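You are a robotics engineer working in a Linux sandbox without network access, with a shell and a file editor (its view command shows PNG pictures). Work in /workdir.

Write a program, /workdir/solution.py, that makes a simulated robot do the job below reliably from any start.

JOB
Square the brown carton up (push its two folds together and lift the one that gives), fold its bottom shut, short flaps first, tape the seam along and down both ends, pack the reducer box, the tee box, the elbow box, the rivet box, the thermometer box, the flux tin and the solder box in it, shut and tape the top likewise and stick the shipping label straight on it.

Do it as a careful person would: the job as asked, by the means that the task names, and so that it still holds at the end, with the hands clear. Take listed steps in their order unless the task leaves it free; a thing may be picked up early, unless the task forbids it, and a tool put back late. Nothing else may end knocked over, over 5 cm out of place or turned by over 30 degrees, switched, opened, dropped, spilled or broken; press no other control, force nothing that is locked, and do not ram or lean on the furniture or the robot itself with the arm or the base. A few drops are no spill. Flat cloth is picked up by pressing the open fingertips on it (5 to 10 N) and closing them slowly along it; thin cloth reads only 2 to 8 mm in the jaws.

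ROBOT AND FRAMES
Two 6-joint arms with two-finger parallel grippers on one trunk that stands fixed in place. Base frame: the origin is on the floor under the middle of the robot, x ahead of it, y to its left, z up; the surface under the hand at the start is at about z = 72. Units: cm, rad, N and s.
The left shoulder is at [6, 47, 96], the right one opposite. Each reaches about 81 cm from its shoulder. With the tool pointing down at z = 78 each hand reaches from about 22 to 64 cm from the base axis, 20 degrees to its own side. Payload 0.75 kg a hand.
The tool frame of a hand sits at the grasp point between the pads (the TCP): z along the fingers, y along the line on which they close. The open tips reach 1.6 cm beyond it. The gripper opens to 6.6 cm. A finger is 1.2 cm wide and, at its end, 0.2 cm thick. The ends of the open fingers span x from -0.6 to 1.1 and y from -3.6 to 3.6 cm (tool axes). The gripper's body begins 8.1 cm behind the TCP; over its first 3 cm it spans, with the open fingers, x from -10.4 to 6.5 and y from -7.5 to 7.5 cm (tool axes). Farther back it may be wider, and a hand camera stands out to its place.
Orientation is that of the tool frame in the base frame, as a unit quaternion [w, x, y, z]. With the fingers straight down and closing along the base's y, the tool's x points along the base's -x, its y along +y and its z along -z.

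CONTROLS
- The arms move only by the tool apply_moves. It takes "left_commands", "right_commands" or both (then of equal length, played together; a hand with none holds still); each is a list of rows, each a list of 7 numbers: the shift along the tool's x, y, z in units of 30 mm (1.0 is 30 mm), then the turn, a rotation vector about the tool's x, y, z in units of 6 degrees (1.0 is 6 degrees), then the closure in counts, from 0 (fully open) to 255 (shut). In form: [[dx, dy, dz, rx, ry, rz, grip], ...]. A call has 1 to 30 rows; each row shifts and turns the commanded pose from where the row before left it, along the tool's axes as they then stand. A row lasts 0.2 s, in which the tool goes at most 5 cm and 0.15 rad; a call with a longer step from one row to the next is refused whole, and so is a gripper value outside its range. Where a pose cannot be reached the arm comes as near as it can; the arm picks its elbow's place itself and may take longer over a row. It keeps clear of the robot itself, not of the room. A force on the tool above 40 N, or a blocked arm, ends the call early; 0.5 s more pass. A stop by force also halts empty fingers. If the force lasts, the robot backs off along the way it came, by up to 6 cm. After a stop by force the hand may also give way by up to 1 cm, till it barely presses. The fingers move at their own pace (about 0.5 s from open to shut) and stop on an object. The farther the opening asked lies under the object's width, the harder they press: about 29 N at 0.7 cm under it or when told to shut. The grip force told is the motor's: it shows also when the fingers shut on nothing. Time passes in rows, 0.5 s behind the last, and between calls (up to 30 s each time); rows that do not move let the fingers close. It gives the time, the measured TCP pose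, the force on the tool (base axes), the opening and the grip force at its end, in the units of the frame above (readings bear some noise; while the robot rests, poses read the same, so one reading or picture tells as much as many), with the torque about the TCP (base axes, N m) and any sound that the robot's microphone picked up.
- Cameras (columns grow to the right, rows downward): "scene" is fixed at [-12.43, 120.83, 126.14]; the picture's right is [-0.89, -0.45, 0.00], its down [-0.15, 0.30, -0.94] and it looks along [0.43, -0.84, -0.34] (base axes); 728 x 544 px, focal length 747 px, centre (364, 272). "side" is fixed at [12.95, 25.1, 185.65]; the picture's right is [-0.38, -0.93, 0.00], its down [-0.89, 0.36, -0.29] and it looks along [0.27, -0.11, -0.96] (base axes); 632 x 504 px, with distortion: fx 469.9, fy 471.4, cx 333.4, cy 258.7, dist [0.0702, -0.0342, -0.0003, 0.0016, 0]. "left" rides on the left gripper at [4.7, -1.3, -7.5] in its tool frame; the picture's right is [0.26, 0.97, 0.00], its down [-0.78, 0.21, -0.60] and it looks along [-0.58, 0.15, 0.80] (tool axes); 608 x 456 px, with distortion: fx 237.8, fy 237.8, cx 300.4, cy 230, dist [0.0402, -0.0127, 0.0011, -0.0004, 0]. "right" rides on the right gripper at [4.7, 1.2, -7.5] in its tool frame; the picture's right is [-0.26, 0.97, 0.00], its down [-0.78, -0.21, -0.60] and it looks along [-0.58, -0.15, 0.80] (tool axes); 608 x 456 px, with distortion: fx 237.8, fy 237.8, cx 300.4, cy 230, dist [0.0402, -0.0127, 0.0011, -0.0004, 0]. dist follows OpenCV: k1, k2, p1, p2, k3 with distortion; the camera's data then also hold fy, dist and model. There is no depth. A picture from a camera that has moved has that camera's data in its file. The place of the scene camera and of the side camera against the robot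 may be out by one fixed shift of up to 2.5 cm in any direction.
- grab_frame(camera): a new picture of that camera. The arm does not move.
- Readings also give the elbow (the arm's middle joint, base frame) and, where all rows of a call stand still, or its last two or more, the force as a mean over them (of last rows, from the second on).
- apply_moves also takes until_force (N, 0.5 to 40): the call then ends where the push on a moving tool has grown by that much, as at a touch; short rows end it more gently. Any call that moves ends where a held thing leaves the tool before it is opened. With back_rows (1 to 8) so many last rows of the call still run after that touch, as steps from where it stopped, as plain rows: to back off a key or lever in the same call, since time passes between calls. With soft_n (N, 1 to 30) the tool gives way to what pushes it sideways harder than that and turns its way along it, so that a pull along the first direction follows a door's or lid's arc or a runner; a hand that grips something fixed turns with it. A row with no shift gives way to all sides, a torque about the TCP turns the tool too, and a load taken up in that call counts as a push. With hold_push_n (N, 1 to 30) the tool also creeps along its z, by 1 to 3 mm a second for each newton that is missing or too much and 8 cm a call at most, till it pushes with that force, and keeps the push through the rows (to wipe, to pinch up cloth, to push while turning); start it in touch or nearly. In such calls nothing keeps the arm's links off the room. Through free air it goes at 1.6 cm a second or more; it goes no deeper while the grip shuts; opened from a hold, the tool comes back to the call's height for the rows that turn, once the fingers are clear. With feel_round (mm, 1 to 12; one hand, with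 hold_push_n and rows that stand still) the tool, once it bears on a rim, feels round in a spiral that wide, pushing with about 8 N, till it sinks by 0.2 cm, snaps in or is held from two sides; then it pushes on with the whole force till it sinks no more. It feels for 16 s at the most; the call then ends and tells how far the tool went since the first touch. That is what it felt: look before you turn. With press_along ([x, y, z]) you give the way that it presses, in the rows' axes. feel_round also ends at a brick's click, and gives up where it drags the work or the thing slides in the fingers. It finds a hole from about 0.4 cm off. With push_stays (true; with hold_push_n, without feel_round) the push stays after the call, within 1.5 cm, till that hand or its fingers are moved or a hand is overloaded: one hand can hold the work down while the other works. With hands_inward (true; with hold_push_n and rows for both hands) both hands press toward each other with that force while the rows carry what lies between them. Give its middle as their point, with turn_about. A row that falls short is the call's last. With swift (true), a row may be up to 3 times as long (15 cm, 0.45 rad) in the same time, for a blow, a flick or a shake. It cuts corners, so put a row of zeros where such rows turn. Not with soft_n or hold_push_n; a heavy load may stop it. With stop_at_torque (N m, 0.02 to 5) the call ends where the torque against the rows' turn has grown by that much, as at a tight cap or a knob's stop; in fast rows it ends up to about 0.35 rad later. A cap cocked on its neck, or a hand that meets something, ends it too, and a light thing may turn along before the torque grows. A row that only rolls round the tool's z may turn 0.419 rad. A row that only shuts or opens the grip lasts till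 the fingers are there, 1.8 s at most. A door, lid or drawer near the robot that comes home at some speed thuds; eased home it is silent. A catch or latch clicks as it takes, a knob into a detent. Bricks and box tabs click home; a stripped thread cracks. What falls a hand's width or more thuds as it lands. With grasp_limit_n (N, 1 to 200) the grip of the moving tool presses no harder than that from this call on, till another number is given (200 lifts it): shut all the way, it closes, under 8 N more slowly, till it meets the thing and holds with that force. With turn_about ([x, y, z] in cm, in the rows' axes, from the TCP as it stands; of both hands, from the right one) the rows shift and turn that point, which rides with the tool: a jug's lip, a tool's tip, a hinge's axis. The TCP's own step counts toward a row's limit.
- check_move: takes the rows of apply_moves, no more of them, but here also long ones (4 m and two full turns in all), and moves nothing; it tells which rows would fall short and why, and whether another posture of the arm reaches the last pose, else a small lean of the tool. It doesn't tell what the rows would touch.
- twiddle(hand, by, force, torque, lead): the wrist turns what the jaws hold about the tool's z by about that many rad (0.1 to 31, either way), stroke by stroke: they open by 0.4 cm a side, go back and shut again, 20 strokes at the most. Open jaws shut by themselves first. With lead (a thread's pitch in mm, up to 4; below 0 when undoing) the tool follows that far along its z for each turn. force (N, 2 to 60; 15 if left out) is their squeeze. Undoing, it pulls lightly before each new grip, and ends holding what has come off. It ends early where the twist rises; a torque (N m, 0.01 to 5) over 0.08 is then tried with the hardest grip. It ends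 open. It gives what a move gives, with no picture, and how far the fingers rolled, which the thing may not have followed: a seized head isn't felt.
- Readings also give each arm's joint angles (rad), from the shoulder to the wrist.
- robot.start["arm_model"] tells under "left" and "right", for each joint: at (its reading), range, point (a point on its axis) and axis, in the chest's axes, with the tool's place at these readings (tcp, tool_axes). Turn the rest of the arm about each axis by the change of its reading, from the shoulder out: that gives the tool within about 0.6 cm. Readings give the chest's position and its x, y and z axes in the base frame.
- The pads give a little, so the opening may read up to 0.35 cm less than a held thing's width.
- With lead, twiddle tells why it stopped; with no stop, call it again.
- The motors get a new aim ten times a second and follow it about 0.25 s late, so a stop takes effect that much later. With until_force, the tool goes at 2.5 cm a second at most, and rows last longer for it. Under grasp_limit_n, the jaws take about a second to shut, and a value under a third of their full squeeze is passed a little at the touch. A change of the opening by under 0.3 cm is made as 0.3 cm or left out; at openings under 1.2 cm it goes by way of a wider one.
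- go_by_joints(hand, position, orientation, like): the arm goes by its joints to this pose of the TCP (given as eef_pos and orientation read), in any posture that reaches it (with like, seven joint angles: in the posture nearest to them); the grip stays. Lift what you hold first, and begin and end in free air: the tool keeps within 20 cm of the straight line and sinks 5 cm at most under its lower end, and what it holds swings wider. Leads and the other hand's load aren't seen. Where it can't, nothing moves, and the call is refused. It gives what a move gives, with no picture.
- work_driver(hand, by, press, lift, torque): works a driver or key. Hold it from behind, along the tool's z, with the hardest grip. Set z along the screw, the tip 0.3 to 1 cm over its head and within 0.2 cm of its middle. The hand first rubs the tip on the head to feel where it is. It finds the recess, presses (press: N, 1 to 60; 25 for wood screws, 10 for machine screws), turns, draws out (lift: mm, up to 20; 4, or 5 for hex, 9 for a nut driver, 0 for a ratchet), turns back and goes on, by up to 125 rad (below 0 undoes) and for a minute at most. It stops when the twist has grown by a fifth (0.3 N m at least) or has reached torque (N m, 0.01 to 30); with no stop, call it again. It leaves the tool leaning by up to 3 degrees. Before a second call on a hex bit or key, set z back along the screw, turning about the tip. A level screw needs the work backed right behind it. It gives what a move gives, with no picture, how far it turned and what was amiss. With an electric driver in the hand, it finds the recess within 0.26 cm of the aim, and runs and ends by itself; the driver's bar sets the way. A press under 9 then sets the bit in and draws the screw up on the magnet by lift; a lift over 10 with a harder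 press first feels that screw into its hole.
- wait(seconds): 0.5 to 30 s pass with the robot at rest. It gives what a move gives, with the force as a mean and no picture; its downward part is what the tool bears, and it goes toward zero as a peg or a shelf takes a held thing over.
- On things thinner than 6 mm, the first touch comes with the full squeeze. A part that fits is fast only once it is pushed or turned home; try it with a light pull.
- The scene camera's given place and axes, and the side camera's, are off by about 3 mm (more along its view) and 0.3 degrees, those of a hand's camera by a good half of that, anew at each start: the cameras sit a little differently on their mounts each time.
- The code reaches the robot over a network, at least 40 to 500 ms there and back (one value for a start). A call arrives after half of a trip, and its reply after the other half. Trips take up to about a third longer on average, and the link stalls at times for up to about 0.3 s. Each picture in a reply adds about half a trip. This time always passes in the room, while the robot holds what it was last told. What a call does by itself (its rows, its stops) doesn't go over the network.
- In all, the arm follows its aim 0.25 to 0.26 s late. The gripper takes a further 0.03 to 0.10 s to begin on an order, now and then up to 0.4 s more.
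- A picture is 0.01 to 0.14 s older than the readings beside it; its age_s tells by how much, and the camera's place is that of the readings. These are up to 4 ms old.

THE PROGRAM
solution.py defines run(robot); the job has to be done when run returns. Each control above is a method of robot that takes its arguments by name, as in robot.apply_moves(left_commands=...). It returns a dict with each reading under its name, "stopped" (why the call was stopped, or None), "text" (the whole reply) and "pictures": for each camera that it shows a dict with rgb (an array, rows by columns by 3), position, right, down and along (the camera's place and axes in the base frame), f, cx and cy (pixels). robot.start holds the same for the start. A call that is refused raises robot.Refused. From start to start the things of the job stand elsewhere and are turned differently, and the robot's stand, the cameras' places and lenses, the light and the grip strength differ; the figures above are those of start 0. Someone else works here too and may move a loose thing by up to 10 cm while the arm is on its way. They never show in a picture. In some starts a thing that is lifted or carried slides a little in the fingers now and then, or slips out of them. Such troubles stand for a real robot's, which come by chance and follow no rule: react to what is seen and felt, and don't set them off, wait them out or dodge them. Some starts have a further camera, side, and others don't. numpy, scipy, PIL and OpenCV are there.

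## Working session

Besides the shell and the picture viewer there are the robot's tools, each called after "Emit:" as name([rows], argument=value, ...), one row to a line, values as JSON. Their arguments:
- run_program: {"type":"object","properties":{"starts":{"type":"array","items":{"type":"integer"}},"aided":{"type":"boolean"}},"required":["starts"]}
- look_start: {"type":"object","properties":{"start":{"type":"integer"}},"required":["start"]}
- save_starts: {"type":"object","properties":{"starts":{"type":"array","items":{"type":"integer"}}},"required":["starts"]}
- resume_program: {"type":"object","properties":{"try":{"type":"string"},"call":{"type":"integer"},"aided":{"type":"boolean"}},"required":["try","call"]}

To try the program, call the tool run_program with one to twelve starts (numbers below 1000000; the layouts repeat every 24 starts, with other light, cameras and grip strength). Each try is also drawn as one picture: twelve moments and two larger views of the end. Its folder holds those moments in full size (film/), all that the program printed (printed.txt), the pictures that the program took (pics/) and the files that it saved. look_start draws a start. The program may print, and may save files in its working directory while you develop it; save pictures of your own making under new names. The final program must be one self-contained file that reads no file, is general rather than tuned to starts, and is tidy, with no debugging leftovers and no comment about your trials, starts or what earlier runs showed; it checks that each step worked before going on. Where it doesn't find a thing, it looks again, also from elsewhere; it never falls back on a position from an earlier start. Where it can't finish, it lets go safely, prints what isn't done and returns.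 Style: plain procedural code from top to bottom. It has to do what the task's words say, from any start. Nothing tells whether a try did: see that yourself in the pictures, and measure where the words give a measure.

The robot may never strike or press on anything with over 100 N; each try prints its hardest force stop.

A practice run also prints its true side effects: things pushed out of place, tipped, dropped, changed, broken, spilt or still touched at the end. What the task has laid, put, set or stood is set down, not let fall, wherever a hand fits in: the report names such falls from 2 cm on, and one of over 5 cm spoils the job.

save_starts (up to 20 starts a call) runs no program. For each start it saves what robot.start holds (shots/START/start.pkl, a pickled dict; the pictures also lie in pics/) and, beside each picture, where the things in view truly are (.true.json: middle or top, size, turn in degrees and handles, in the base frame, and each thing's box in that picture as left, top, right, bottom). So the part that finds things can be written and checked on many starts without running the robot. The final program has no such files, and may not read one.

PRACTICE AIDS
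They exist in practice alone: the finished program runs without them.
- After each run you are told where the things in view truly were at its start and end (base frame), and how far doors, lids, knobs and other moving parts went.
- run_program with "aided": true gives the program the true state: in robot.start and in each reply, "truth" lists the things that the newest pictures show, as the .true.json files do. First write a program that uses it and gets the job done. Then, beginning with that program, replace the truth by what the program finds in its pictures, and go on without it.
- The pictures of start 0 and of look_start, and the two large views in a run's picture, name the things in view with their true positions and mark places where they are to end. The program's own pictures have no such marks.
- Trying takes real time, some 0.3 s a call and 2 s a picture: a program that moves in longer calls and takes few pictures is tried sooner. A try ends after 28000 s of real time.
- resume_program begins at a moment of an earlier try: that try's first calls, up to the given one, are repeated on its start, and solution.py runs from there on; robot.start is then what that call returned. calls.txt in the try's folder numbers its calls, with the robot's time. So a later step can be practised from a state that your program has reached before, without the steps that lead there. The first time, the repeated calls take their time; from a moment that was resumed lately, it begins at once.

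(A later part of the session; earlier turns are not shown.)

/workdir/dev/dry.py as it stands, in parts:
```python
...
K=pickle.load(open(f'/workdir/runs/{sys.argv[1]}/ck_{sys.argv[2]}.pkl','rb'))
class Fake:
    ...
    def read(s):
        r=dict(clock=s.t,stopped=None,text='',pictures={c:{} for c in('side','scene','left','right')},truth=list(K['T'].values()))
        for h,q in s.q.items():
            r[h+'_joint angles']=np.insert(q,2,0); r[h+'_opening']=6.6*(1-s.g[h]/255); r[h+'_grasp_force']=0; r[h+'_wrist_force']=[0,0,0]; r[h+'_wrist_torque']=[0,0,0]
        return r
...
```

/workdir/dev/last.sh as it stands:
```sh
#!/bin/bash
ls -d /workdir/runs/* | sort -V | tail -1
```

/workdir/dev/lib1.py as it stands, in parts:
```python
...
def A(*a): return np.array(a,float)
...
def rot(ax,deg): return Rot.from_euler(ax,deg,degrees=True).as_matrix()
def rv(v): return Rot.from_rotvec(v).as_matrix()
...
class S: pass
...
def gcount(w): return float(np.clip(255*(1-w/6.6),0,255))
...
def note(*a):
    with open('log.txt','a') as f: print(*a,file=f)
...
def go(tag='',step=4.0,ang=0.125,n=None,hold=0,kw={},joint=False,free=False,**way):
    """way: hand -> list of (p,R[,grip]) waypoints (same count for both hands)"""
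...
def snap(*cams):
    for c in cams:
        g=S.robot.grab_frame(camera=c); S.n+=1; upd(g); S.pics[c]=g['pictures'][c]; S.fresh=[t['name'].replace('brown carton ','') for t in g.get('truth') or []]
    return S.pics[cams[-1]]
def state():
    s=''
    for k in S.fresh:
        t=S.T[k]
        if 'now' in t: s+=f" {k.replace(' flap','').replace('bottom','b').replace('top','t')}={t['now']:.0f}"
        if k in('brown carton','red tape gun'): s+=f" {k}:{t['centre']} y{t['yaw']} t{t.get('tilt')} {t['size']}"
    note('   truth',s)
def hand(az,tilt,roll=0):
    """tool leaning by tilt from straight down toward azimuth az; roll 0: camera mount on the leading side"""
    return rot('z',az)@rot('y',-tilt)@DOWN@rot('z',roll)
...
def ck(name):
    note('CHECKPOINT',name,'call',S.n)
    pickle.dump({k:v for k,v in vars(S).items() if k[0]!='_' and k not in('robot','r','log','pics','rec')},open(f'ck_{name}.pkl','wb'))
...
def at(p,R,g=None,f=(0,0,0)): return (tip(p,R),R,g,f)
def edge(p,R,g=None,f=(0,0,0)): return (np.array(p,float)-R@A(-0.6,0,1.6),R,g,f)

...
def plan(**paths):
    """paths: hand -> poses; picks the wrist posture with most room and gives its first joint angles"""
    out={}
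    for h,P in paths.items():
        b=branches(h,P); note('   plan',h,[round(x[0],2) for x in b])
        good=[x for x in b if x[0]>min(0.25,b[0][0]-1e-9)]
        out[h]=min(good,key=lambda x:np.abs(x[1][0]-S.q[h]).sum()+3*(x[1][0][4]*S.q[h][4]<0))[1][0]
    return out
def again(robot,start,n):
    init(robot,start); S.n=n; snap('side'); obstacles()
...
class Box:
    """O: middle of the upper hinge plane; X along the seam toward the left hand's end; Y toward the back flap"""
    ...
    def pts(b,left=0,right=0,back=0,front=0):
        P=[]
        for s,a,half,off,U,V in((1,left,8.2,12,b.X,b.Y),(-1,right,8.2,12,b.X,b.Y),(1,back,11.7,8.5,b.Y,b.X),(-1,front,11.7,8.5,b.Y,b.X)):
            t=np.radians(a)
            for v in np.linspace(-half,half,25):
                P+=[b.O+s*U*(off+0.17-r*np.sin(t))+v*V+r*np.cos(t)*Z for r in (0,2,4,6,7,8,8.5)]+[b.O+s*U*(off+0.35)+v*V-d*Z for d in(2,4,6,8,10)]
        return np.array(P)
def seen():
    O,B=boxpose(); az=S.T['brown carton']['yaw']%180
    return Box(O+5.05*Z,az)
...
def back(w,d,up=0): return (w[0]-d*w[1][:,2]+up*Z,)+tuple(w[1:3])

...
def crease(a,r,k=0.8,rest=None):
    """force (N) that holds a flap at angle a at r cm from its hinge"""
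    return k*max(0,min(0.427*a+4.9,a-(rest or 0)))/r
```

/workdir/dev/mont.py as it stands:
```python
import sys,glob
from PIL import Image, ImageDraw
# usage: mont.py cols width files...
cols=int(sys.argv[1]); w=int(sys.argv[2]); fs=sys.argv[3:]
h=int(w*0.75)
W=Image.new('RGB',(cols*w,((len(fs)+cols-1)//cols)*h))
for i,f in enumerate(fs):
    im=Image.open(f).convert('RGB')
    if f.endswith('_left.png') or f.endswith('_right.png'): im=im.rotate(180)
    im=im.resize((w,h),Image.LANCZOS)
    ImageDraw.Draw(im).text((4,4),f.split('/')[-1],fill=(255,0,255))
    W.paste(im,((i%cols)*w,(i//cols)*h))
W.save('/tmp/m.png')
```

```bash
cd /workdir; for f in e5 e10 e9 e11 e12 e14 e16; do echo "#### $f"; cat dev/$f.py; done; cat dev/l.sh dev/dry.py
```

```text
#### e5
def cart():
    c=S.T['brown carton']; C=A(*c['centre']); C[2]=72; ex=rot('z',c['yaw'])@A(1,0,0)
    return C,ex,np.cross(Z,ex),c['yaw']
def at(p,R,g=None,f=(0,0,0)): return (tip(p,R),R,g,f)
def edge(p,R,g=None,f=(0,0,0)): return (np.array(p,float)-R@A(-0.6,0,1.6),R,g,f)
def run(robot):
    init(robot,8); snap('side'); obstacles()
    C,ex,ey,yaw=cart()
    RL=hand(-40,10); RR=hand(40,10)
    pl=C-7*ex; pr=C+24*ex
    go('above',joint=True,free=True,left=at(pl+11*Z,RL,255),right=at(pr+11*Z,RR,255))
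    go('low',free=True,left=at(pl+2.5*Z,RL),right=at(pr+2.5*Z,RR))
    d=A(-6.5,0,0)
    go('drag',step=1,left=[at(pl+0.3*Z,RL),at(pl+d+0.3*Z,RL),at(pl+d+5*Z,RL)],right=[at(pr+0.6*Z,RR),at(pr+d+0.6*Z,RR),at(pr+d+5*Z,RR)])
    snap('scene'); state(); obstacles(); ck('dragged')
    C,ex,ey,yaw=cart()
    Lf=C-12*ex+0.5*ey; Rf=C+29*ex-1.5*ey
    def HL(t): return hand(yaw,t)
    def HR(t): return hand(yaw+180,t)
    RL=HL(22); RR=HR(8); zl=0.45; zr=0.6
    go('above',joint=True,free=True,left=edge(Lf-0.7*ex+6*Z,RL,255),right=edge(Rf+0.7*ex+8*Z,RR,gcount(2.5)))
    go('low',free=True,left=edge(Lf-0.7*ex+2*Z,RL),right=edge(Rf+0.7*ex+2*Z,RR)); settle('left','right')
    go('down',step=0.6,left=edge(Lf-0.7*ex+(zl-0.2)*Z,RL),right=edge(Rf+0.7*ex+zr*Z,RR))
    Rf=Rf+0.15*ex
    go('in',step=0.5,left=edge(Lf+zl*Z,RL),right=edge(Rf+zr*Z,RR))
    for th,F in ((2,10),(2,20),(6,22),(12,20),(20,12),(35,6),(50,4),(65,3),(80,3),(90,3)):
        t=np.radians(th); sh=min(7,17*(1-np.cos(t))*0.9)
        RL=HL(np.interp(th,[35,80],[22,44])); RR=HR(np.interp(th,[20,90],[8,45]))
        go(f'th{th}',step=0.6,left=edge(Lf+sh*ex+np.interp(th,[35,80],[zl,1.5])*Z,RL,None,F*ex),right=edge(Rf+(sh-17*(1-np.cos(t)))*ex+(zr-0.6+17*np.sin(t))*Z,RR,None,-F*ex))
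        if F!=10: snap('scene'); state()
    ck('square')
    dump()
#### e10
def run(robot):
    again(robot,8,41)
    C,ex,ey,yaw=cart()
    p,R=S.cmd['right']; RR=hand(yaw+150,20)
    go('off',step=1.5,right=[(p+1*ex+3*Z,R),at(C+2*ex+21*Z,RR,gcount(4))]); snap('scene'); state()
    C,ex,ey,yaw=cart(); w=np.radians(S.T['left wall']['now']); sh=17*np.cos(w)
    go('press',step=0.6,right=[at(C+sh*ex+(0.75+17*np.sin(w))*Z,RR),at(C+sh*ex+(0.75+17*np.sin(w))*Z,RR,None,-4*Z),at(C+17.8*Z,RR,None,-10*Z-3*ex)]); snap('scene'); state()
    ck('pinned')
    C,ex,ey,yaw=cart()
    H=C-12.35*ex-4.7*ey+10*Z
    def P(a,r): a=np.radians(a); return H+r*(-ey*np.cos(a)+ex*np.sin(a))
    def L(b): return at(P(b,6),hand(yaw+10+b*0.55,75))
    go('to',step=1,left=L(50))
    for a in (80,100,125):
        go(f'fold{a}',step=1,left=[L(b) for b in range(50,a+1,10)]+[L(a)]); snap('scene'); state()
        go('back',step=1,left=[L(b) for b in range(a-10,19,-10)]); snap('scene'); state()
    ck('folded')
    robot.wait(seconds=20); S.n+=1; snap('scene'); state()
    go('out',step=1.5,left=[at(P(30,11),hand(yaw+60,75)),at(C-6*ex-12*ey+10*Z,hand(yaw+60,75)),at(C+9*ex-10.7*ey+10*Z,hand(yaw+60,75))]); snap('scene'); state()
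    go('outward',step=1,left=at(C+15.5*ex-9.7*ey+10*Z,hand(yaw+60,75))); snap('scene'); state()
    go('back',step=1,left=at(C+9*ex-10.7*ey+10*Z,hand(yaw+60,75))); snap('scene'); state()
    p,R=meas('right')
    go('release',step=1,right=(p+3*Z,R)); snap('scene'); state()
#### e9
def run(robot):
    again(robot,8,69)
    O,B=boxpose(); ex,ey,n=B.T; note(O,B.ravel())
    RLb=B.T@wallhand(ex,unit(ey-n)); RRb=B.T@wallhand(-ex,unit(ey-n)); g=gcount(3)
    def L(O,B,out=0,f=0): return edge(O+B@A(-12.35-out,-2,-1),B@RLb,g,f*B[:,0])
    def R_(O,B,out=0,f=0): return edge(O+B@A(12.35+out,-2,1),B@RRb,g,-f*B[:,0])
    B1=rot('z',-90); O1=A(40,-4,82)
    path=[(O+1*Z,B),(O1,B1)]
    for th in (15,30,45,60,75,90):
        t=np.radians(th); path.append((A(40,-4,72+13.55*np.sin(t)+8.85*np.cos(t)+1),B1@rot('x',-th)))
    B2=B1@rot('x',-90)
    path+=[(A(40,-4,86),B2),(A(40,-4,85.55),B2)]
    q=plan(left=[L(O+6*Z,B,3),L(O,B)]+[L(*p) for p in path],right=[R_(O+6*Z,B,4),R_(O,B)]+[R_(*p) for p in path])
    go('back',left=(S.cmd['left'][0]+A(-3,3,0),))
    go('up',left=[(S.cmd['left'][0]+A(-2,8,2),),(S.cmd['left'][0]+A(-2,12,14),)],right=(S.cmd['right'][0]+A(0,-14,4),))
    go('above',joint=q,free=True,left=L(O+8*Z,B,3),right=R_(O+8*Z,B,3))
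    go('low',free=True,left=L(O,B,2),right=R_(O,B,2))
    ck('beside')
    go('in',step=0.7,left=[L(O,B,0.5),L(O,B,0,10)],right=[R_(O,B,0.5),R_(O,B,0,10)]); snap('scene'); state()
    for i,j in ((0,2),(2,5),(5,8),(8,10)):
        go('carry',step=2,ang=0.1,left=[L(*p,0,10) for p in path[i:j]],right=[R_(*p,0,10) for p in path[i:j]]); snap('scene'); state()
    ck('stood')
    go('out',step=1,left=L(*path[-1],3),right=R_(*path[-1],3)); snap('scene','side'); state()
    ck('free')
#### e11
def run(robot):
    again(robot,8,87)
    O,B=boxpose(); ex=B[:,0]; yaw=S.T['brown carton']['yaw']; note(O,B.ravel())
    def short(s,a,r):
        t=np.radians(a); H=O+s*12*ex+4.7*Z
        p=H+r*(Z*np.cos(t)-s*ex*np.sin(t))+0.55*(s*ex*np.cos(t)+Z*np.sin(t))
        return at(p,hand(yaw+(180 if s>0 else 0),np.interp(a,[0,60,150],[35,20,5]))@rot('z',90*s),255)
    arc=[(-12,7),(15,7),(40,6.8),(65,6.2),(90,5.5),(110,5),(125,4.5),(140,4),(150,3.8)]
    def up(w,d): return (w[0]+d*Z,)+w[1:]
    q=plan(left=[up(short(-1,50,5),5)]+[short(-1,*a) for a in arc[3:]],right=[up(short(1,*arc[0]),5)]+[short(1,*a) for a in arc])
    go('up',left=(S.cmd['left'][0]+A(0,4,12),),right=(S.cmd['right'][0]+A(0,-4,12),))
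    go('above',joint=q,free=True,left=up(short(-1,50,5),5),right=up(short(1,*arc[0]),3))
    go('anchor',step=1.2,left=[short(-1,50,5),short(-1,75,4.2),short(-1,100,4)]); snap('side'); state()
    go('fold',step=1.2,right=[short(1,*a) for a in arc[:5]]); snap('side'); state()
    for i,j in ((5,7),(7,9)):
        go('fold',step=1.2,left=[short(-1,a,4) for a,r in arc[i:j]],right=[short(1,*a) for a in arc[i:j]]); snap('side'); state()
    go('back',step=1.5,left=[short(-1,110,4.5),short(-1,40,6),up(short(-1,20,6),6)],right=[short(1,110,4.5),short(1,40,6),up(short(1,20,6),6)])
    go('away',left=(S.cmd['left'][0]+A(0,12,0),),right=(S.cmd['right'][0]+A(0,-12,0),)); snap('scene','side'); state()
    ck('short')
#### e12
def run(robot):
    again(robot,8,103)
    O,B=boxpose(); note(O,B.ravel()); yaw=S.T['brown carton']['yaw']
    def pinch(O,a,up=0,g=None):
        X=rot('z',a)@A(1,0,0); Y=np.cross(Z,X); R=hand(a+180,20)
        return (O+6*X+8.75*Y+(12+up)*Z-up*0.36*-X,R,g)
    O2=A(40,-6.5,85.6); az=198
    path=[pinch(O+(O2-O)*s+0.2*Z,yaw+(az-360-yaw)*s) for s in np.linspace(0,1,6)]
    q=plan(right=[pinch(O,yaw,5)]+path)
    go('above',joint=q,free=True,right=pinch(O,yaw,5,gcount(4)))
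    go('low',step=2,right=pinch(O,yaw)); go('shut',hold=2,right=(None,None,255))
    go('yaw',step=2,right=path); go('open',hold=1,right=(None,None,gcount(4)))
    go('up',right=pinch(O2,az,6)); snap('side'); state()
    ck('yawed')
    O,B=boxpose(); az=S.T['brown carton']['yaw']; X=B[:,0]; Y=np.cross(Z,X)
    def lng(s,a,r,f=0):
        t=np.radians(a); H=O+s*8.5*Y+5.05*Z; N=s*Y*np.cos(t)+Z*np.sin(t)
        return edge(H+r*(Z*np.cos(t)-s*Y*np.sin(t))+0.35*N,hand(az-90*s-(0 if s>0 else -20),np.interp(a,[0,90],[55,40])),255,-f*N)
    def up(w,d): return (w[0]+d,)+w[1:]
    arc=[(-12,7),(0,7),(15,7,2),(30,7,3),(45,6.5,3),(60,6,3),(75,5.5,3),(90,5.5,4)]
    q=plan(left=[up(lng(-1,*arc[0]),5*Z)]+[lng(-1,*a) for a in arc],right=[up(lng(1,*arc[0]),5*Z)]+[lng(1,*a) for a in arc])
    go('above',joint=q,free=True,left=up(lng(-1,*arc[0]),5*Z),right=up(lng(1,*arc[0]),5*Z))
    go('low',free=True,left=lng(-1,*arc[0]),right=lng(1,*arc[0]))
    ck('beside')
    for i,j in ((1,3),(3,4),(4,6),(6,8)):
        go('fold',step=0.8,left=[lng(-1,*a) for a in arc[i:j]],right=[lng(1,*a) for a in arc[i:j]]); snap('side'); state()
    snap('scene')
    ck('long')
#### e14
def run(robot):
    again(robot,8,103)
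    O,B=boxpose(); ex=B[:,0]; yaw=S.T['brown carton']['yaw']; m=-np.cross(Z,ex); top=O[2]+5.05
    P0=O-8.5*m; P0[2]=top; axis=np.cross(Z,m)
    def fork(th,r,w,y=-0.17,f=0,e=7):
        T=rv(axis*np.radians(th)); R=T@hand(yaw+180,15)
        return at(P0+e*ex+T@(y*m+r*Z),R,gcount(w),-f*Z)
    RL=hand(yaw,25)@rot('z',-90)
    def press(z,f=0,y=10.5): return at(P0-7*ex+y*m+z*Z,RL,255,-f*Z)
    def outer(th,r,d=0,f=0):
        T=rv(axis*np.radians(th)); return at(P0-7*ex+T@(r*Z-(0.85+d)*m),RL,255,-f*Z)
    q=plan(right=[fork(0,10,4),fork(0,0,0),fork(50,0,0),fork(50,2,2,e=16)],left=[press(10),press(0),outer(48,6,2),outer(90,6)])
    go('above',joint=q,free=True,left=press(10),right=fork(0,10.5,4,0.3))
    go('low',free=True,step=2,left=press(4),right=fork(0,4,4,0.3)); settle('left','right')
    go('press',step=1,left=press(-0.2,3),right=fork(0,-0.2,2.5,0.3,3)); snap('side'); state()
    go('pinch',n=3,hold=2,right=fork(0,-0.2,0,f=3)); snap('side'); state()
    ck('pinched')
    for th in (20,35,50):
        go('fold',step=0.5,ang=0.08,right=fork(th,-0.2,0,f=3)); snap('side'); state()
    snap('scene')
    ck('first')
    go('over',step=2,free=True,left=[press(9),outer(48,6,4),outer(48,6,1)]); go('take',step=0.7,left=outer(52,6,0,2)); snap('side'); state()
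    go('open',n=3,right=fork(50,0.5,2.5,y=0.3)); go('out',step=2,right=[fork(50,2,2.5,y=0.3),fork(50,2.5,2.5,y=0.3,e=17)]); snap('side'); state()
    go('down',step=0.8,left=[outer(65,6,0,3),outer(78,6,-0.2,3),outer(90,6,-0.4,5)]); snap('side','scene'); state()
    ck('down')
#### e16
DRY=False
def onflap(b,U,off,a,r,d=0):
    """point on a flap's outer face (hinge at off along U) and the face's normal"""
    t=np.radians(a); N=U*np.cos(t)+Z*np.sin(t)
    return b.O+off*U+r*(Z*np.cos(t)-U*np.sin(t))+(0.35+d)*N,N
def nearflap(b,a,r=5.5,d=0,rest=None):
    p,N=onflap(b,b.X,12,a,r,d+0.15)
    return at(p-0.35*Z-1.5*b.Y,hand(b.az+180,25)@rot('z',-90),255,-N*crease(a,r,0.8,rest)*(d<=0))
def fork(b,a,phi,w,r=5.5,d=0,y=3.4,rest=None):
    p,N=onflap(b,-b.X,12,a,r,d+0.15); T=rv(np.cross(b.Y,Z)*np.radians(phi))
    return at(p-0.35*Z+(8.5-y)*b.Y+T@b.Y*w/2,T@hand(b.az,np.interp(a,[0,90],[30,15])),gcount(w),-N*crease(a,r,0.8,rest)*(d<=0))
def takeover(b,a,r=7,d=0):
    p,N=onflap(b,b.Y,8.5,a,r,d+0.35)
    return at(p+6.5*b.X,hand(b.az+180,25)@rot('z',-90),255,-N*crease(a,r,1.1)*(d<=0))
def pinch(b,z,w,f=0): return at(b.p(-7,-8.67,z),hand(b.az,20),gcount(w),-f*Z)
def backflap(b,a,r,d=0,f=0):
    p,N=onflap(b,b.Y,8.5,a,r,d)
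    return edge(p+7.5*b.X-3.4*(rot('z',35)@b.X),hand(b.az+125,35),0,-N*(f+crease(a,r,1.1,46))*(d<=0))
def frontflap(b,a,r=6.7,d=0,f=0):
    p,N=onflap(b,-b.Y,8.5,a,r,d)
    return edge(p-4*b.X,hand(b.az-80,np.interp(a,[0,90],[35,25])),255,-N*(f+crease(a,r,1.1))*(d<=0))
def run(robot):
    again(robot,8,87)
    b=seen(); b2=Box((41,3,b.O[2]),137); note(b.O,b.az); S.P=b.pts(57)
    q=plan(left=[back(nearflap(b,50,d=1),4),nearflap(b,92),takeover(b,45),takeover(b,90)],right=[back(fork(b,-10,0,6.6,d=1),4),fork(b,92,12,6.6),fork(b,92,52,3)])
    go('up',left=(S.cmd['left'][0]+A(0,4,12),),right=(S.cmd['right'][0]+A(0,-8,12),))
    go('above',joint=q,free=True,left=back(nearflap(b,50,d=1),4),right=back(fork(b,-10,5,6.6,d=1),4))
    go('low',free=True,step=2,left=nearflap(b,50,d=1),right=fork(b,-10,5,6.6,d=1)); S.P=b.pts(90,0)
    go('near',step=1,left=[nearflap(b,a,rest=57) for a in(60,75,93)]); S.P=b.pts(90,90)
    go('far',step=1,right=[fork(b,a,np.interp(a,[0,90],[5,12]),6.6) for a in(0,20,40,60,78,94)]); snap('side'); state()
    go('fork',step=0.5,ang=0.07,right=fork(b,94,32,5)); snap('side'); state()
    go('fork',step=0.5,ang=0.07,right=fork(b,94,50,2.8)); snap('side'); state()
    ck('first'); S.P=b.pts(90,90,47)
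    go('over',step=2,free=True,left=[back(nearflap(b,90,d=1),9),takeover(b,47,d=3),takeover(b,47,d=0.8)]); go('take',step=0.6,left=takeover(b,53)); snap('side'); state()
    w=fork(b,90,43,5,d=1.3,y=4.6)
    go('out',step=1,right=[fork(b,90,47,4.5,d=0.3),w]); go('out',step=2,right=[(w[0]-9*b.X,),(w[0]-12*b.X+10*Z,)]); snap('side'); state()
    ck('taken'); S.P=b.pts(90,90,90)
    go('back',step=0.8,left=[takeover(b,a) for a in(65,78,91)]); snap('side'); state()
    if not DRY: b=seen()
    mid=[Box(b.O+(b2.O-b.O)*s,b.az+(b2.az-b.az)*s) for s in np.linspace(0,1,5)]
    go('above',joint=True,free=True,right=pinch(b,11,4)); go('low',free=True,right=pinch(b,3,4)); go('pinch',n=3,hold=2,right=pinch(b,3,0))
    go('off',step=1.5,left=[takeover(b,70,d=0.2),takeover(b,50,d=0.2),takeover(b,40,d=3)]); S.P=b2.pts(85,85,46)
    q=plan(left=[back(backflap(b2,40,6.7,d=2),5),backflap(b2,90,6.7)])
    go('above',joint=q,free=True,left=back(backflap(b2,40,6.7,d=2),5))
    go('yaw',step=1.5,ang=0.09,right=[pinch(m,3.2,0) for m in mid[1:]]); go('set',n=2,right=pinch(b2,3,0,3)); snap('side'); state()
    ck('yawed')
    b=b2 if DRY else seen(); S.P=b.pts(90,90,90)
    go('low',free=True,left=backflap(b,40,6.7,d=1))
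    go('back',step=0.8,left=[backflap(b,50,6.7),backflap(b,70,6.7),backflap(b,90,6.7,f=6)]); snap('side'); state()
    go('open',n=2,hold=1,right=pinch(b2,3,4)); go('up',right=pinch(b2,11,4))
    go('above',joint=True,free=True,right=back(frontflap(b,-10,d=1),4)); go('low',free=True,right=frontflap(b,-10,d=1)); S.P=b.pts(90,90,90,90)
    go('front',step=1,right=[frontflap(b,a) for a in(0,20,40,60,75)]+[frontflap(b,90,f=5)]); snap('side'); state()
    ck('both')
    go('shift',step=1,left=[backflap(b,90,6.7,0.9),backflap(b,90,10.4,0.9),backflap(b,90,10.4,f=12)]); snap('side'); state()
    go('off',right=back(frontflap(b,90,d=1),12)); snap('side','scene'); state()
    ck('held')
#!/bin/bash
# l.sh cols width pattern nlines : short log; montage of the last pictures matching pattern (5th arg: how many)
D=$(/workdir/dev/last.sh)
sed -E 's/ q\[[^]]*\]//g; s/ \[24.0, 10.1, 0.4\]//; s/ \[30.7, 12.5, 5.8\]//; s/\. / /g; s/\.\]/]/g; s/np.float64//g' $D/log.txt | cut -c1-240 | tail -n ${4:-100} | grep -v -E '\] (above|low|settle|up|away) [^S]*$' | sed -E 's/ (left|back|front|right) [bt]=-?0\b//g; s/ back wall=[0-9]+//; s/ o0.0//g; s/red tape gun/gun/; s/brown carton/C/; s/the force on the tool passed its limit at//'
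tail -5 $D/printed.txt
python3 /workdir/dev/mont.py $1 $2 $(ls $D/pics/*png | grep -v '/000_' | grep -E "${3:-.}" | tail -n ${5:-12})
# dry.py run ck : runs solution.py against a perfect kinematic robot, from a checkpoint; prints warnings only
import sys,os,pickle,numpy as np
os.makedirs('/tmp/dry',exist_ok=True); os.chdir('/tmp/dry'); open('log.txt','w').close()
G={}; exec(open('/workdir/solution.py').read(),G)
K=pickle.load(open(f'/workdir/runs/{sys.argv[1]}/ck_{sys.argv[2]}.pkl','rb'))
class Fake:
    def __init__(s):
        s.q={h:K['q'][h]-K['off'][h] for h in K['q']}; s.g=dict(K['grip']); s.t=0; s.start=s.read()
    def read(s):
        r=dict(clock=s.t,stopped=None,text='',pictures={c:{} for c in('side','scene','left','right')},truth=list(K['T'].values()))
        for h,q in s.q.items():
            r[h+'_joint angles']=np.insert(q,2,0); r[h+'_opening']=6.6*(1-s.g[h]/255); r[h+'_grasp_force']=0; r[h+'_wrist_force']=[0,0,0]; r[h+'_wrist_torque']=[0,0,0]
        return r
    def apply_moves(s,**k):
        for h in s.q:
            rows=k.get(h+'_commands')
            if not rows: continue
            p,R=G['fk'](h,s.q[h]); n=len(rows)
            for w in rows:
                p=p+R@np.array(w[:3])*3; R=R@G['rv'](np.radians(6)*np.array(w[3:6])); s.q[h]=G['solve'](h,p,R,s.q[h]); s.g[h]=w[6]
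        s.t+=0.2*n+0.7; return s.read()
    def go_by_joints(s,hand,position,orientation,like):
        s.q[hand]=np.delete(like,2); s.t+=4; print('HOP',hand); return s.read()
    def grab_frame(s,camera): return s.read()
    def wait(s,seconds): s.t+=seconds; return s.read()
f=Fake(); G['DRY']=True
try: G['run'](f)
finally:
    last=None
    for l in open('log.txt'):
        if any(k in l for k in('plan','CLEAR','limit','beyond','CHECK')):
            if l[:12]!=last or 'plan' in l or 'XCLEAR' in l or 'DCLEAR' in l: print(l.strip().replace('np.float64',''))
            last=l[:12]
    print('time',round(f.t))
```

```bash
cd /workdir
cat >> dev/lib1.py <<'E'
DRY=False
def need(ok,msg):
    if not ok and not DRY: note('ABORT',msg); raise SystemExit
def now(k): return S.T[k]['now']
def onflap(b,U,off,a,r,d=0):
    """point on a flap's outer face (hinge at off along U) and the face's normal"""
    t=np.radians(a); N=U*np.cos(t)+Z*np.sin(t)
    return b.O+off*U+r*(Z*np.cos(t)-U*np.sin(t))+(0.35+d)*N,N
def shortflap(b,s,a,r=5.5,d=0,rest=None,y=0):
    p,N=onflap(b,s*b.X,12,a,r,d+0.15)
    return at(p-0.35*Z+y*b.Y,hand(b.az+90+90*s,np.interp(a,[0,60,130],[32,22,10]))@rot('z',-90*s),255,-N*crease(a,r,0.8,rest)*(d<=0))
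def fork(b,a,phi,w,r=5.5,d=0,y=3.4,rest=None):
    p,N=onflap(b,-b.X,12,a,r,d+0.15); T=rv(np.cross(b.Y,Z)*np.radians(phi))
    return at(p-0.35*Z+(8.5-y)*b.Y+T@b.Y*w/2,T@hand(b.az,15),gcount(w),-N*crease(a,r,0.8,rest)*(d<=0))
def takeover(b,a,r=7,d=0):
    p,N=onflap(b,b.Y,8.5,a,r,d+0.35)
    return at(p+6.5*b.X,hand(b.az+180,25)@rot('z',-90),255,-N*crease(a,r,1.1)*(d<=0))
def pinch(b,z,w,f=0): return at(b.p(-7,-8.67,z),hand(b.az,20),gcount(w),-f*Z)
def backflap(b,a,r,d=0,f=0):
    p,N=onflap(b,b.Y,8.5,a,r,d)
    return edge(p+7.5*b.X-3.4*(rot('z',35)@b.X),hand(b.az+125,35),0,-N*(f+crease(a,r,1.1,46))*(d<=0))
def frontflap(b,a,r=6.7,d=0,f=0):
    p,N=onflap(b,-b.Y,8.5,a,r,d)
    return edge(p-4*b.X,hand(b.az-80,np.interp(a,[0,90],[35,25])),255,-N*(f+crease(a,r,1.1))*(d<=0))
E
cat > dev/e17.py <<'E'
def run(robot):
    again(robot,8,87)
    b=seen(); b2=Box((41,3,b.O[2]),137); note(b.O,b.az); S.P=b.pts(57)
    q=plan(left=[back(shortflap(b,1,50,d=1),4),shortflap(b,1,112),takeover(b,45),takeover(b,90)],right=[back(shortflap(b,-1,-10,7,d=1),4),shortflap(b,-1,112),fork(b,60,5,6.6),fork(b,92,52,3)])
    go('up',left=(S.cmd['left'][0]+A(0,4,12),),right=(S.cmd['right'][0]+A(0,-8,12),))
    go('above',joint=q,free=True,left=back(shortflap(b,1,50,d=1),4),right=back(shortflap(b,-1,-10,7,d=1),4))
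    go('low',free=True,step=2,left=shortflap(b,1,50,d=1,y=-1.5),right=shortflap(b,-1,-10,7,d=1)); S.P=b.pts(90,0)
    go('near',step=1,left=[shortflap(b,1,a,rest=57,y=-1.5) for a in(60,75,95)]); S.P=b.pts(90,90)
    go('far',step=1,right=[shortflap(b,-1,a,r) for a,r in((0,7),(20,7),(40,6.8),(60,6.4),(80,6),(100,5.5),(118,5.2))]); snap('side'); state()
    need(now('right bottom flap')>95,'far flap')
    b=b if DRY else seen(); note(b.O,b.az)
    go('over',step=2.5,right=[shortflap(b,-1,85,5.5,rest=62),shortflap(b,-1,58,5.5,d=0.5),fork(b,60,0,6.6,d=8.5,y=8),fork(b,90,0,6.6,d=10.5)])
    go('low',step=2.5,free=True,right=fork(b,55,5,6.6,d=1.5))
    go('press',step=1,right=[fork(b,a,np.interp(a,[55,90],[5,12]),6.6,rest=62) for a in(62,78,94)]); snap('side'); state()
    go('fork',step=0.5,ang=0.07,right=fork(b,94,32,5)); snap('side'); state()
    go('fork',step=0.5,ang=0.07,right=fork(b,94,50,2.8)); snap('side'); state()
    ck('first'); S.P=b.pts(90,90,47)
    need(now('back bottom flap')>38,'fork')
    go('over',step=2,free=True,left=[back(shortflap(b,1,90,d=1,y=-1.5),9),takeover(b,47,d=3),takeover(b,47,d=0.8)]); go('take',step=0.6,left=takeover(b,53)); snap('side'); state()
    w=fork(b,90,43,5,d=1.3,y=4.6)
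    go('out',step=1,right=[fork(b,90,47,4.5,d=0.3),w]); go('out',step=2,right=[(w[0]-9*b.X,),(w[0]-12*b.X+10*Z,)]); snap('side'); state()
    ck('taken'); S.P=b.pts(90,90,90)
    go('back',step=0.8,left=[takeover(b,a) for a in(65,78,91)]); snap('side'); state()
    need(now('back bottom flap')>75,'take')
    if not DRY: b=seen()
    mid=[Box(b.O+(b2.O-b.O)*s,b.az+(b2.az-b.az)*s) for s in np.linspace(0,1,5)]
    go('above',joint=True,free=True,right=pinch(b,11,4)); go('low',free=True,right=pinch(b,3,4)); go('pinch',n=3,hold=2,right=pinch(b,3,0))
    go('off',step=1.5,left=[takeover(b,70,d=0.2),takeover(b,50,d=0.2),takeover(b,40,d=3)]); S.P=b2.pts(85,85,46)
    q=plan(left=[back(backflap(b2,40,6.7,d=2),5),backflap(b2,90,6.7)])
    go('above',joint=q,free=True,left=back(backflap(b2,40,6.7,d=2),5))
    go('yaw',step=1.5,ang=0.09,right=[pinch(m,3.2,0) for m in mid[1:]]); go('set',n=2,right=pinch(b2,3,0,3)); snap('side'); state()
    ck('yawed')
    b=b2 if DRY else seen(); S.P=b.pts(90,90,90)
    go('low',free=True,left=backflap(b,40,6.7,d=1))
    go('back',step=0.8,left=[backflap(b,50,6.7),backflap(b,70,6.7),backflap(b,90,6.7,f=6)]); snap('side'); state()
    need(now('back bottom flap')>75,'again')
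    go('open',n=2,hold=1,right=pinch(b2,3,4)); go('up',right=pinch(b2,11,4))
    go('above',joint=True,free=True,right=back(frontflap(b,-10,d=1),4)); go('low',free=True,right=frontflap(b,-10,d=1)); S.P=b.pts(90,90,90,90)
    go('front',step=1,right=[frontflap(b,a) for a in(0,20,40,60,75)]+[frontflap(b,90,f=5)]); snap('side'); state()
    ck('both')
    go('shift',step=1,left=[backflap(b,90,6.7,0.9),backflap(b,90,10.4,0.9),backflap(b,90,10.4,f=12)]); snap('side'); state()
    go('off',right=back(frontflap(b,90,d=1),12)); snap('side','scene'); state()
    ck('held')
E
cat dev/lib1.py dev/e17.py > solution.py; python3 dev/dry.py 025_start8 free; python3 -c "
import pickle;K=pickle.load(open('/workdir/runs/025_start8/ck_free.pkl','rb'));print(list(K['T']))"
```

```text
HOP left
HOP right
plan left [(0.65), (-0.01)]
plan right [(0.72), (-1.35)]
BOXCLEAR far right (0.2, 'mount', 18)
CHECKPOINT first call 104
CHECKPOINT taken call 110
plan left [(0.79), (0.43)]
CHECKPOINT yawed call 120
CHECKPOINT both call 129
CHECKPOINT held call 134
time 76
['brown carton', 'reducer box', 'tee box', 'elbow box', 'rivet box', 'thermometer box', 'flux tin', 'solder box', 'shipping label', 'back wall', 'left bottom flap', 'back bottom flap', 'left wall', 'back top flap', 'front bottom flap', 'right wall', 'right bottom flap', 'left top flap', 'right top flap', 'inside']
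```

```bash
cd /workdir; sed -i "s/@rot('z',-90\*s),255,-N\*crease(a,r,0.8,rest)/@rot('z',-90*(s>0)),255,-N*crease(a,r,0.8,rest)/" dev/lib1.py; cat dev/lib1.py dev/e17.py > solution.py; python3 dev/dry.py 025_start8 free
```

```text
HOP left
HOP right
plan left [(0.65), (-0.01)]
plan right [(0.72), (-1.35)]
CHECKPOINT first call 104
CHECKPOINT taken call 110
plan left [(0.79), (0.43)]
CHECKPOINT yawed call 120
CHECKPOINT both call 129
CHECKPOINT held call 134
time 74
```

Emit:
resume_program(try="025_start8", call=87, aided=true)

```text
start 8: the program ran to its end; ended at 176 s after 9 calls; force stops 0; side effects: none; picture: runs/036_start8/film.png
truly, at the start (base frame, cm): brown carton middle [45.4, 2.7, 72.2], turned -90.0 degrees; reducer box middle [32.1, 45.3, 75.2], turned 9.0 degrees; brown carton inside top [41.0, 2.7, 80.8], turned -90.0 degrees; tee box middle [42.4, 46.7, 74.8], turned 4.0 degrees; elbow box middle [33.1, 37.6, 74.6], turned 8.0 degrees; rivet box middle [43.5, 39.0, 74.5], turned 11.0 degrees; thermometer box middle [34.2, 29.9, 74.7], turned 5.0 degrees; flux tin middle [44.5, 31.2, 74.6], turned 7.0 degrees; solder box middle [35.2, 22.1, 75.0], turned 10.0 degrees; shipping label middle [54.9, -49.4, 80.7], turned -80.0 degrees; brown carton front bottom flap middle [36.1, 2.7, 72.2], turned to 0.0 degrees (shut 90.0, open 0.0); brown carton left bottom flap middle [36.4, 6.2, 72.9], turned to 0.0 degrees (shut 90.0, open 0.0); brown carton back bottom flap middle [36.1, -14.3, 73.2], turned to 0.0 degrees (shut 90.0, open 0.0); brown carton left wall middle [45.4, 6.2, 72.9], turned to 2.0 degrees (shut 90.0, open 0.0); order board middle [38.8, 34.4, 72.6], turned 7.0 degrees; brown carton back wall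 middle [45.5, -14.3, 73.2], turned to 178.0 degrees (shut 90.0, open 0.0)
truly, at the end (base frame, cm): brown carton middle [31.0, 1.6, 85.6], turned -84.0 degrees; reducer box middle [32.1, 45.3, 75.2], turned 9.0 degrees; tee box middle [42.4, 46.7, 74.8], turned 4.0 degrees; elbow box middle [33.1, 37.6, 74.6], turned 8.0 degrees; rivet box middle [43.5, 39.0, 74.5], turned 11.0 degrees; thermometer box middle [34.2, 29.9, 74.7], turned 5.0 degrees; flux tin middle [44.5, 31.2, 74.6], turned 7.0 degrees; solder box middle [35.1, 22.6, 75.0], turned 16.0 degrees; shipping label middle [54.9, -49.4, 80.7], turned -80.0 degrees; brown carton right wall middle [41.0, -9.9, 85.6], turned to 87.6 degrees (shut 90.0, open 0.0); brown carton left bottom flap middle [38.6, 10.1, 90.9], turned to 81.9 degrees (shut 90.0, open 0.0); brown carton right bottom flap middle [40.9, -9.7, 94.6], turned to 2.9 degrees (shut 90.0, open 0.0); brown carton front bottom flap middle [30.9, 1.6, 95.0], turned to -1.4 degrees (shut 90.0, open 0.0); brown carton back bottom flap middle [48.4, 2.8, 95.0], turned to -1.2 degrees (shut 90.0, open 0.0); brown carton back wall middle [48.3, 2.8, 85.6], turned to 92.4 degrees (shut 90.0, open 0.0); brown carton left wall middle [38.3, 14.3, 85.6], turned to 87.6 degrees (shut 90.0, open 0.0)
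truly, parts that move: brown carton front bottom flap turns from 90 (shut) to 0 (open) degrees: 0 at the start, -1.4 to 0 on the way, -1.4 at the end; brown carton left bottom flap turns from 90 (shut) to 0 (open) degrees: 0 at the start, 0 to 98.6 on the way, 81.9 at the end; brown carton back bottom flap turns from 90 (shut) to 0 (open) degrees: 0 at the start, -1.2 to 0 on the way, -1.2 at the end; brown carton left wall turns from 90 (shut) to 0 (open) degrees: 2 at the start, 2 to 87.7 on the way, 87.6 at the end; brown carton back wall turns from 90 (shut) to 0 (open) degrees: 178 at the start, 92.4 to 178 on the way, 92.4 at the end; brown carton right wall turns from 90 (shut) to 0 (open) degrees: 86.9 at the start, 86.9 to 87.7 on the way, 87.6 at the end; brown carton right bottom flap turns from 90 (shut) to 0 (open) degrees: -0 at the start, -0 to 2.9 on the way, 2.9 at the end; brown carton left top flap turns from 90 (shut) to 0 (open) degrees: 0 at the start, 0 to 0 on the way, 0 at the end
```

```bash
cd /workdir; dev/l.sh 3 450 'side|scene' 100 6; cat runs/036_start8/log.txt | head -20 | cut -c1-250
```

```text
[39.32 -3.97 90.65] 92.0
   plan left [(0.59), (-0.01)]
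   plan right [(0.63), (-1.59)]
[90 161] hop l p[38.9 7.4 99.3] d[-0 0.4 -0.8] a1 F[-7 6 -1] o3.0
[91 166] hop r p[39.9 -21.9 100.1] d[-0.1 -0.3 -1.5] a2 F[1 0 -3] o3.0
[94 171] near l p[37.6 3.2 91.5] d[0.1 0.3 -0.4] a1 F[-5 5 3]
[95 176] far r p[40 -12.6 88.7] d[0.4 -1.1 -1.2] a2 F[-1 -0 1]
   truth  C:[31.0, 1.6, 85.6] y-84.0 t90 right wall=88 left b=82 right b=3 front b=-1 back b=-1 left wall=88
ABORT far flap
[39.32 -3.97 90.65] 92.0
   plan left [np.float64(0.59), np.float64(-0.01)]
   plan right [np.float64(0.63), np.float64(-1.59)]
[89 157] up l p[39.3 17.5 100.3] d[0. 0.2 0.8] a1 F[2. -0. -4.] o3.0 q[0.3 0.4 1.6 -2.2 -1.5 2. ] r p[41.4 -29.3 100.6] d[-0.2 -0.3 0.9] a1 F[1. 0. -4.] o3.0 q[0.1 0.4 1.6 -2.3 -1.7 1.9]
[90 161] hop l p[38.9 7.4 99.3] d[-0. 0.4 -0.8] a1 F[-7. 6. -1.] o3.0 q[0.8 0.4 1.3 0.2 1.2 0.7]
[91 166] hop r p[39.9 -21.9 100.1] d[-0.1 -0.3 -1.5] a2 F[1. 0. -3.] o3.0 q[0.4 0.1 1.7 0.5 1.2 -1.4]
[92 167] above l p[38.9 7.2 99.4] d[-0. 0.2 -0.7] a1 F[-0. 0. -3.] o0.0 q[0.8 0.4 1.3 0.2 1.2 0.7] r p[40. -21.8 101.1] d[0.1 -0.2 -0.6] a1 F[2. 1. -2.] o0.0 q[0.4 0.1 1.7 0.5 1.2 -1.4]
[93 169] low l p[37.4 5.4 96.3] d[-0.1 0. -0.2] a1 F[1. -2. 3.] o0.0 q[0.8 0.4 1.4 0.2 1.1 0.7] r p[39.7 -19.5 98.2] d[-0.2 -0. -0.1] a0 F[0. -0. 3.] o0.0 q[0.5 0.1 1.8 0.5 1.1 -1.4]
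[94 171] near l p[37.6 3.2 91.5] d[0.1 0.3 -0.4] a1 F[-5. 5. 3.] o0.0 q[0.9 0.6 1.3 0.1 1.1 0.8]
[95 176] far r p[40. -12.6 88.7] d[0.4 -1.1 -1.2] a2 F[-1. -0. 1.] o0.0 q[0.8 0.5 1.5 0.1 1.1 -0.9]
   truth  brown carton:[31.0, 1.6, 85.6] y-84.0 t90 [24.0, 10.1, 0.4] right wall=88 left b=82 right b=3 front b=-1 back b=-1 back wall=92 left wall=88
ABORT far flap
```

View /tmp/m.png

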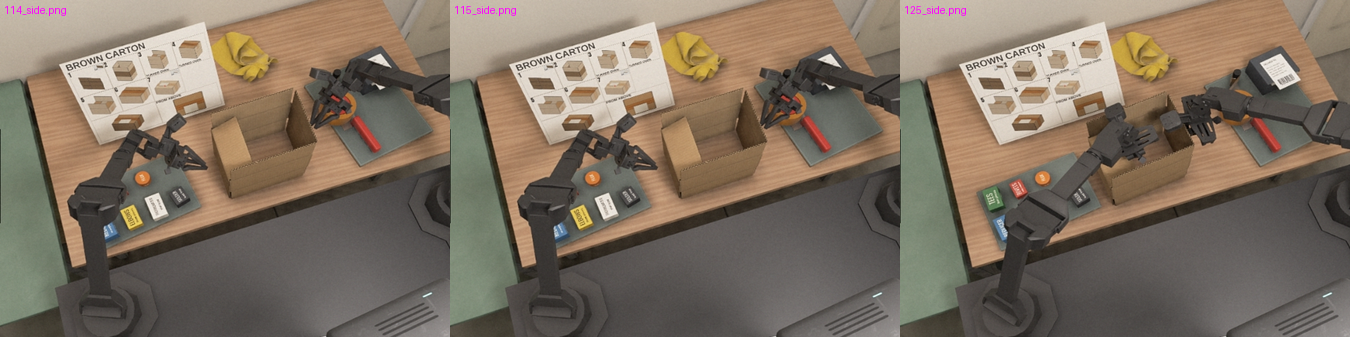

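```bash
cd /workdir; ls runs/036_start8/film; tail -12 runs/036_start8/calls.txt | cut -c1-200; python3 dev/mont.py 3 600 $(ls runs/036_start8/film/* | tail -n 5)
```

```text
00_153s.png
01_153s.png
02_166s.png
03_166s.png
04_166s.png
05_166s.png
06_175s.png
07_175s.png
08_175s.png
09_175s.png
10_176s.png
11_176s.png
85 153.0 s apply_moves
86 153.4 s grab_frame
87 154.0 s grab_frame
88 154.6 s grab_frame
89 156.6 s apply_moves
90 160.8 s go_by_joints
91 165.5 s go_by_joints
92 167.1 s apply_moves
93 168.6 s apply_moves
94 170.7 s apply_moves
95 175.5 s apply_moves
96 175.9 s grab_frame
```

View /tmp/m.png

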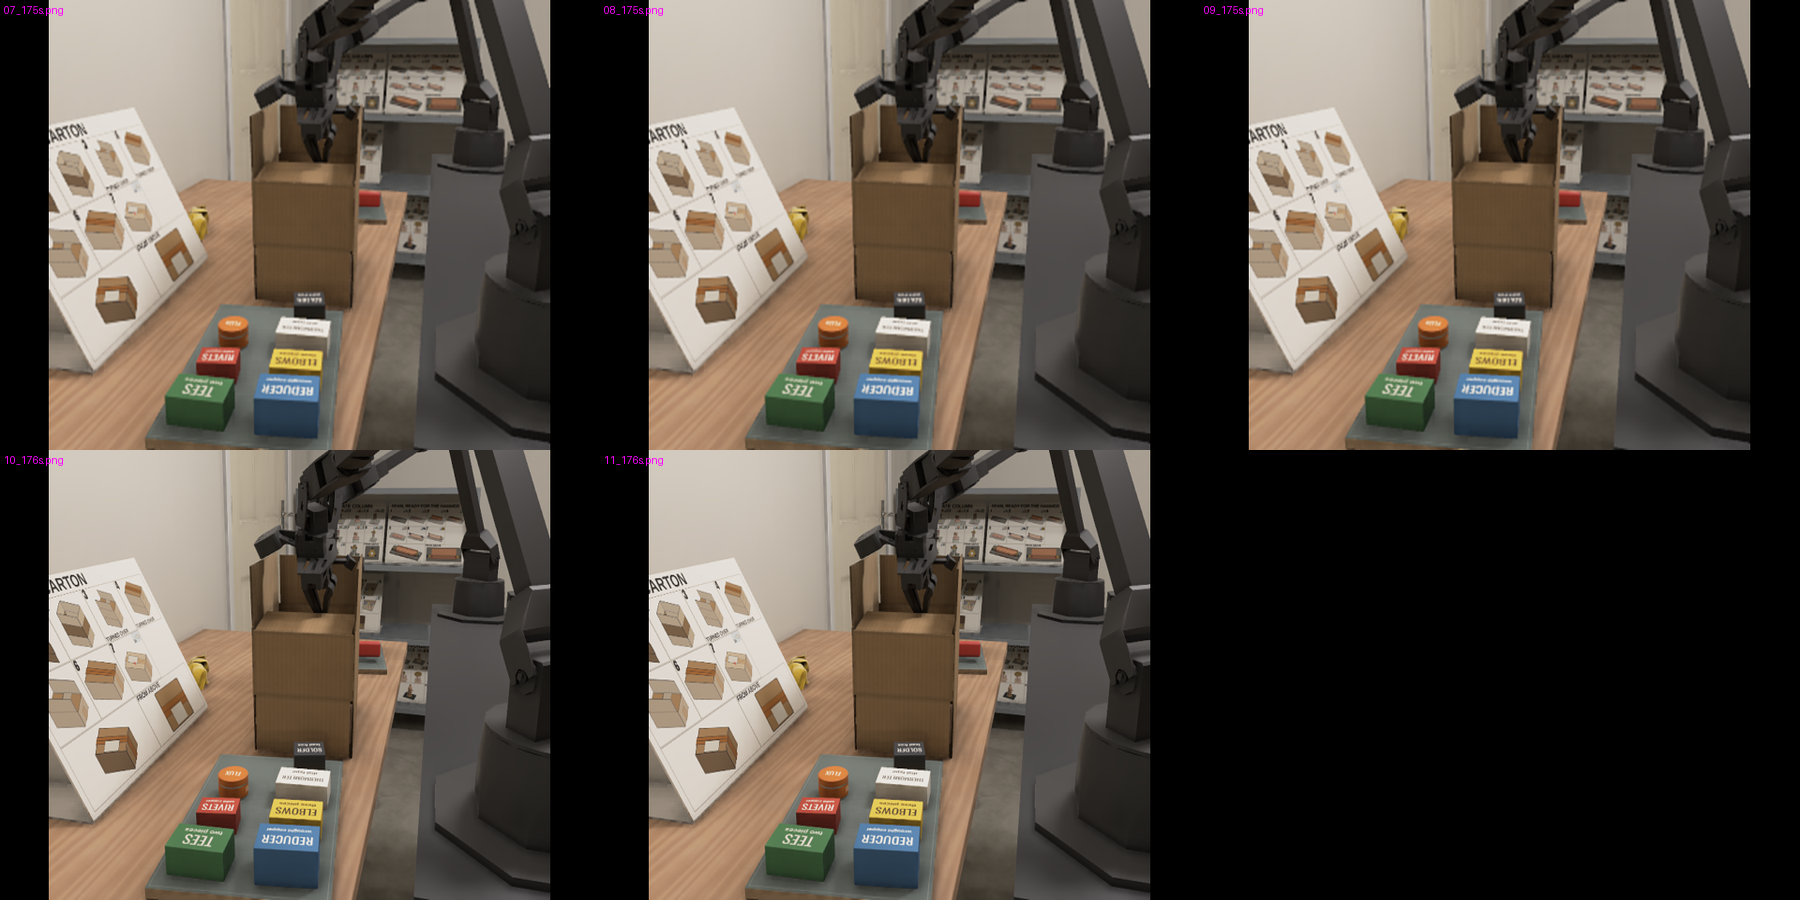

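```bash
cd /workdir; python3 - <<'E'
import cv2,numpy as np
a=[cv2.imread(f'runs/036_start8/film/{n}.png') for n in('00_153s','02_166s','06_175s')]
print(a[0].shape)
h,w=a[0].shape[:2]
cv2.imwrite('/tmp/m.png',np.hstack([x[:int(h*.8),int(w*.3):int(w*.85)] for x in a]))
E
```

```text
(400, 640, 3)
```

View /tmp/m.png

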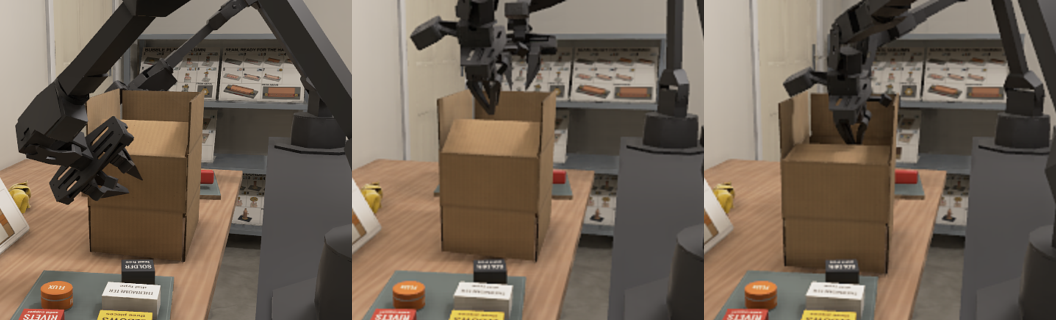

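```bash
cd /workdir
cat >> dev/lib1.py <<'E'
def anchor(b,z,d=0,f=0,w=6.6):
    R=hand(b.az+180,15)@rot('z',-90)
    return at(b.p(12.35+d-w/2*np.cos(np.radians(15)),-1.5,z-w/2*np.sin(np.radians(15))),R,gcount(w),-f*Z)
E
python3 - <<'E'
s=open('/workdir/dev/e17.py').read()
s=s.replace("left=[back(shortflap(b,1,50,d=1),4),shortflap(b,1,112),","left=[anchor(b,9),anchor(b,0),")
s=s.replace("left=back(shortflap(b,1,50,d=1),4),right","left=anchor(b,8,0.8),right")
s=s.replace("left=shortflap(b,1,50,d=1,y=-1.5),right","left=anchor(b,5,0.8),right")
s=s.replace("left=[shortflap(b,1,a,rest=57,y=-1.5) for a in(60,75,95)]","left=[anchor(b,2,0.6,2),anchor(b,-0.3,0.4,5),anchor(b,-0.3,0,5)]")
s=s.replace("""    go('far',step=1,right=[shortflap(b,-1,a,r) for a,r in((0,7),(20,7),(40,6.8),(60,6.4),(80,6),(100,5.5),(118,5.2))]); snap('side'); state()
""","""    for arc in(((0,6.5),(20,6.9)),((40,7),),((60,6.6),),((80,6),(100,5.5),(118,5.2))):
        go('far',step=1,right=[shortflap(b,-1,a,r) for a,r in arc]); snap('side'); state()
""")
s=s.replace("back(shortflap(b,1,90,d=1,y=-1.5),9)","anchor(b,2,0.8),anchor(b,10,0.8)").replace("anchor(b,10,0.8),takeover(b,47,d=3)","anchor(b,10,0.8),takeover(b,47,d=3)")
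open('/workdir/dev/e17.py','w').write(s)
E
cat dev/lib1.py dev/e17.py > solution.py; python3 dev/dry.py 025_start8 free
```

```text
HOP left
HOP right
plan left [(0.69), (0.0)]
plan right [(0.72), (-1.35)]
CHECKPOINT first call 110
CHECKPOINT taken call 116
plan left [(0.79), (0.43)]
CHECKPOINT yawed call 126
CHECKPOINT both call 135
CHECKPOINT held call 140
time 77
```

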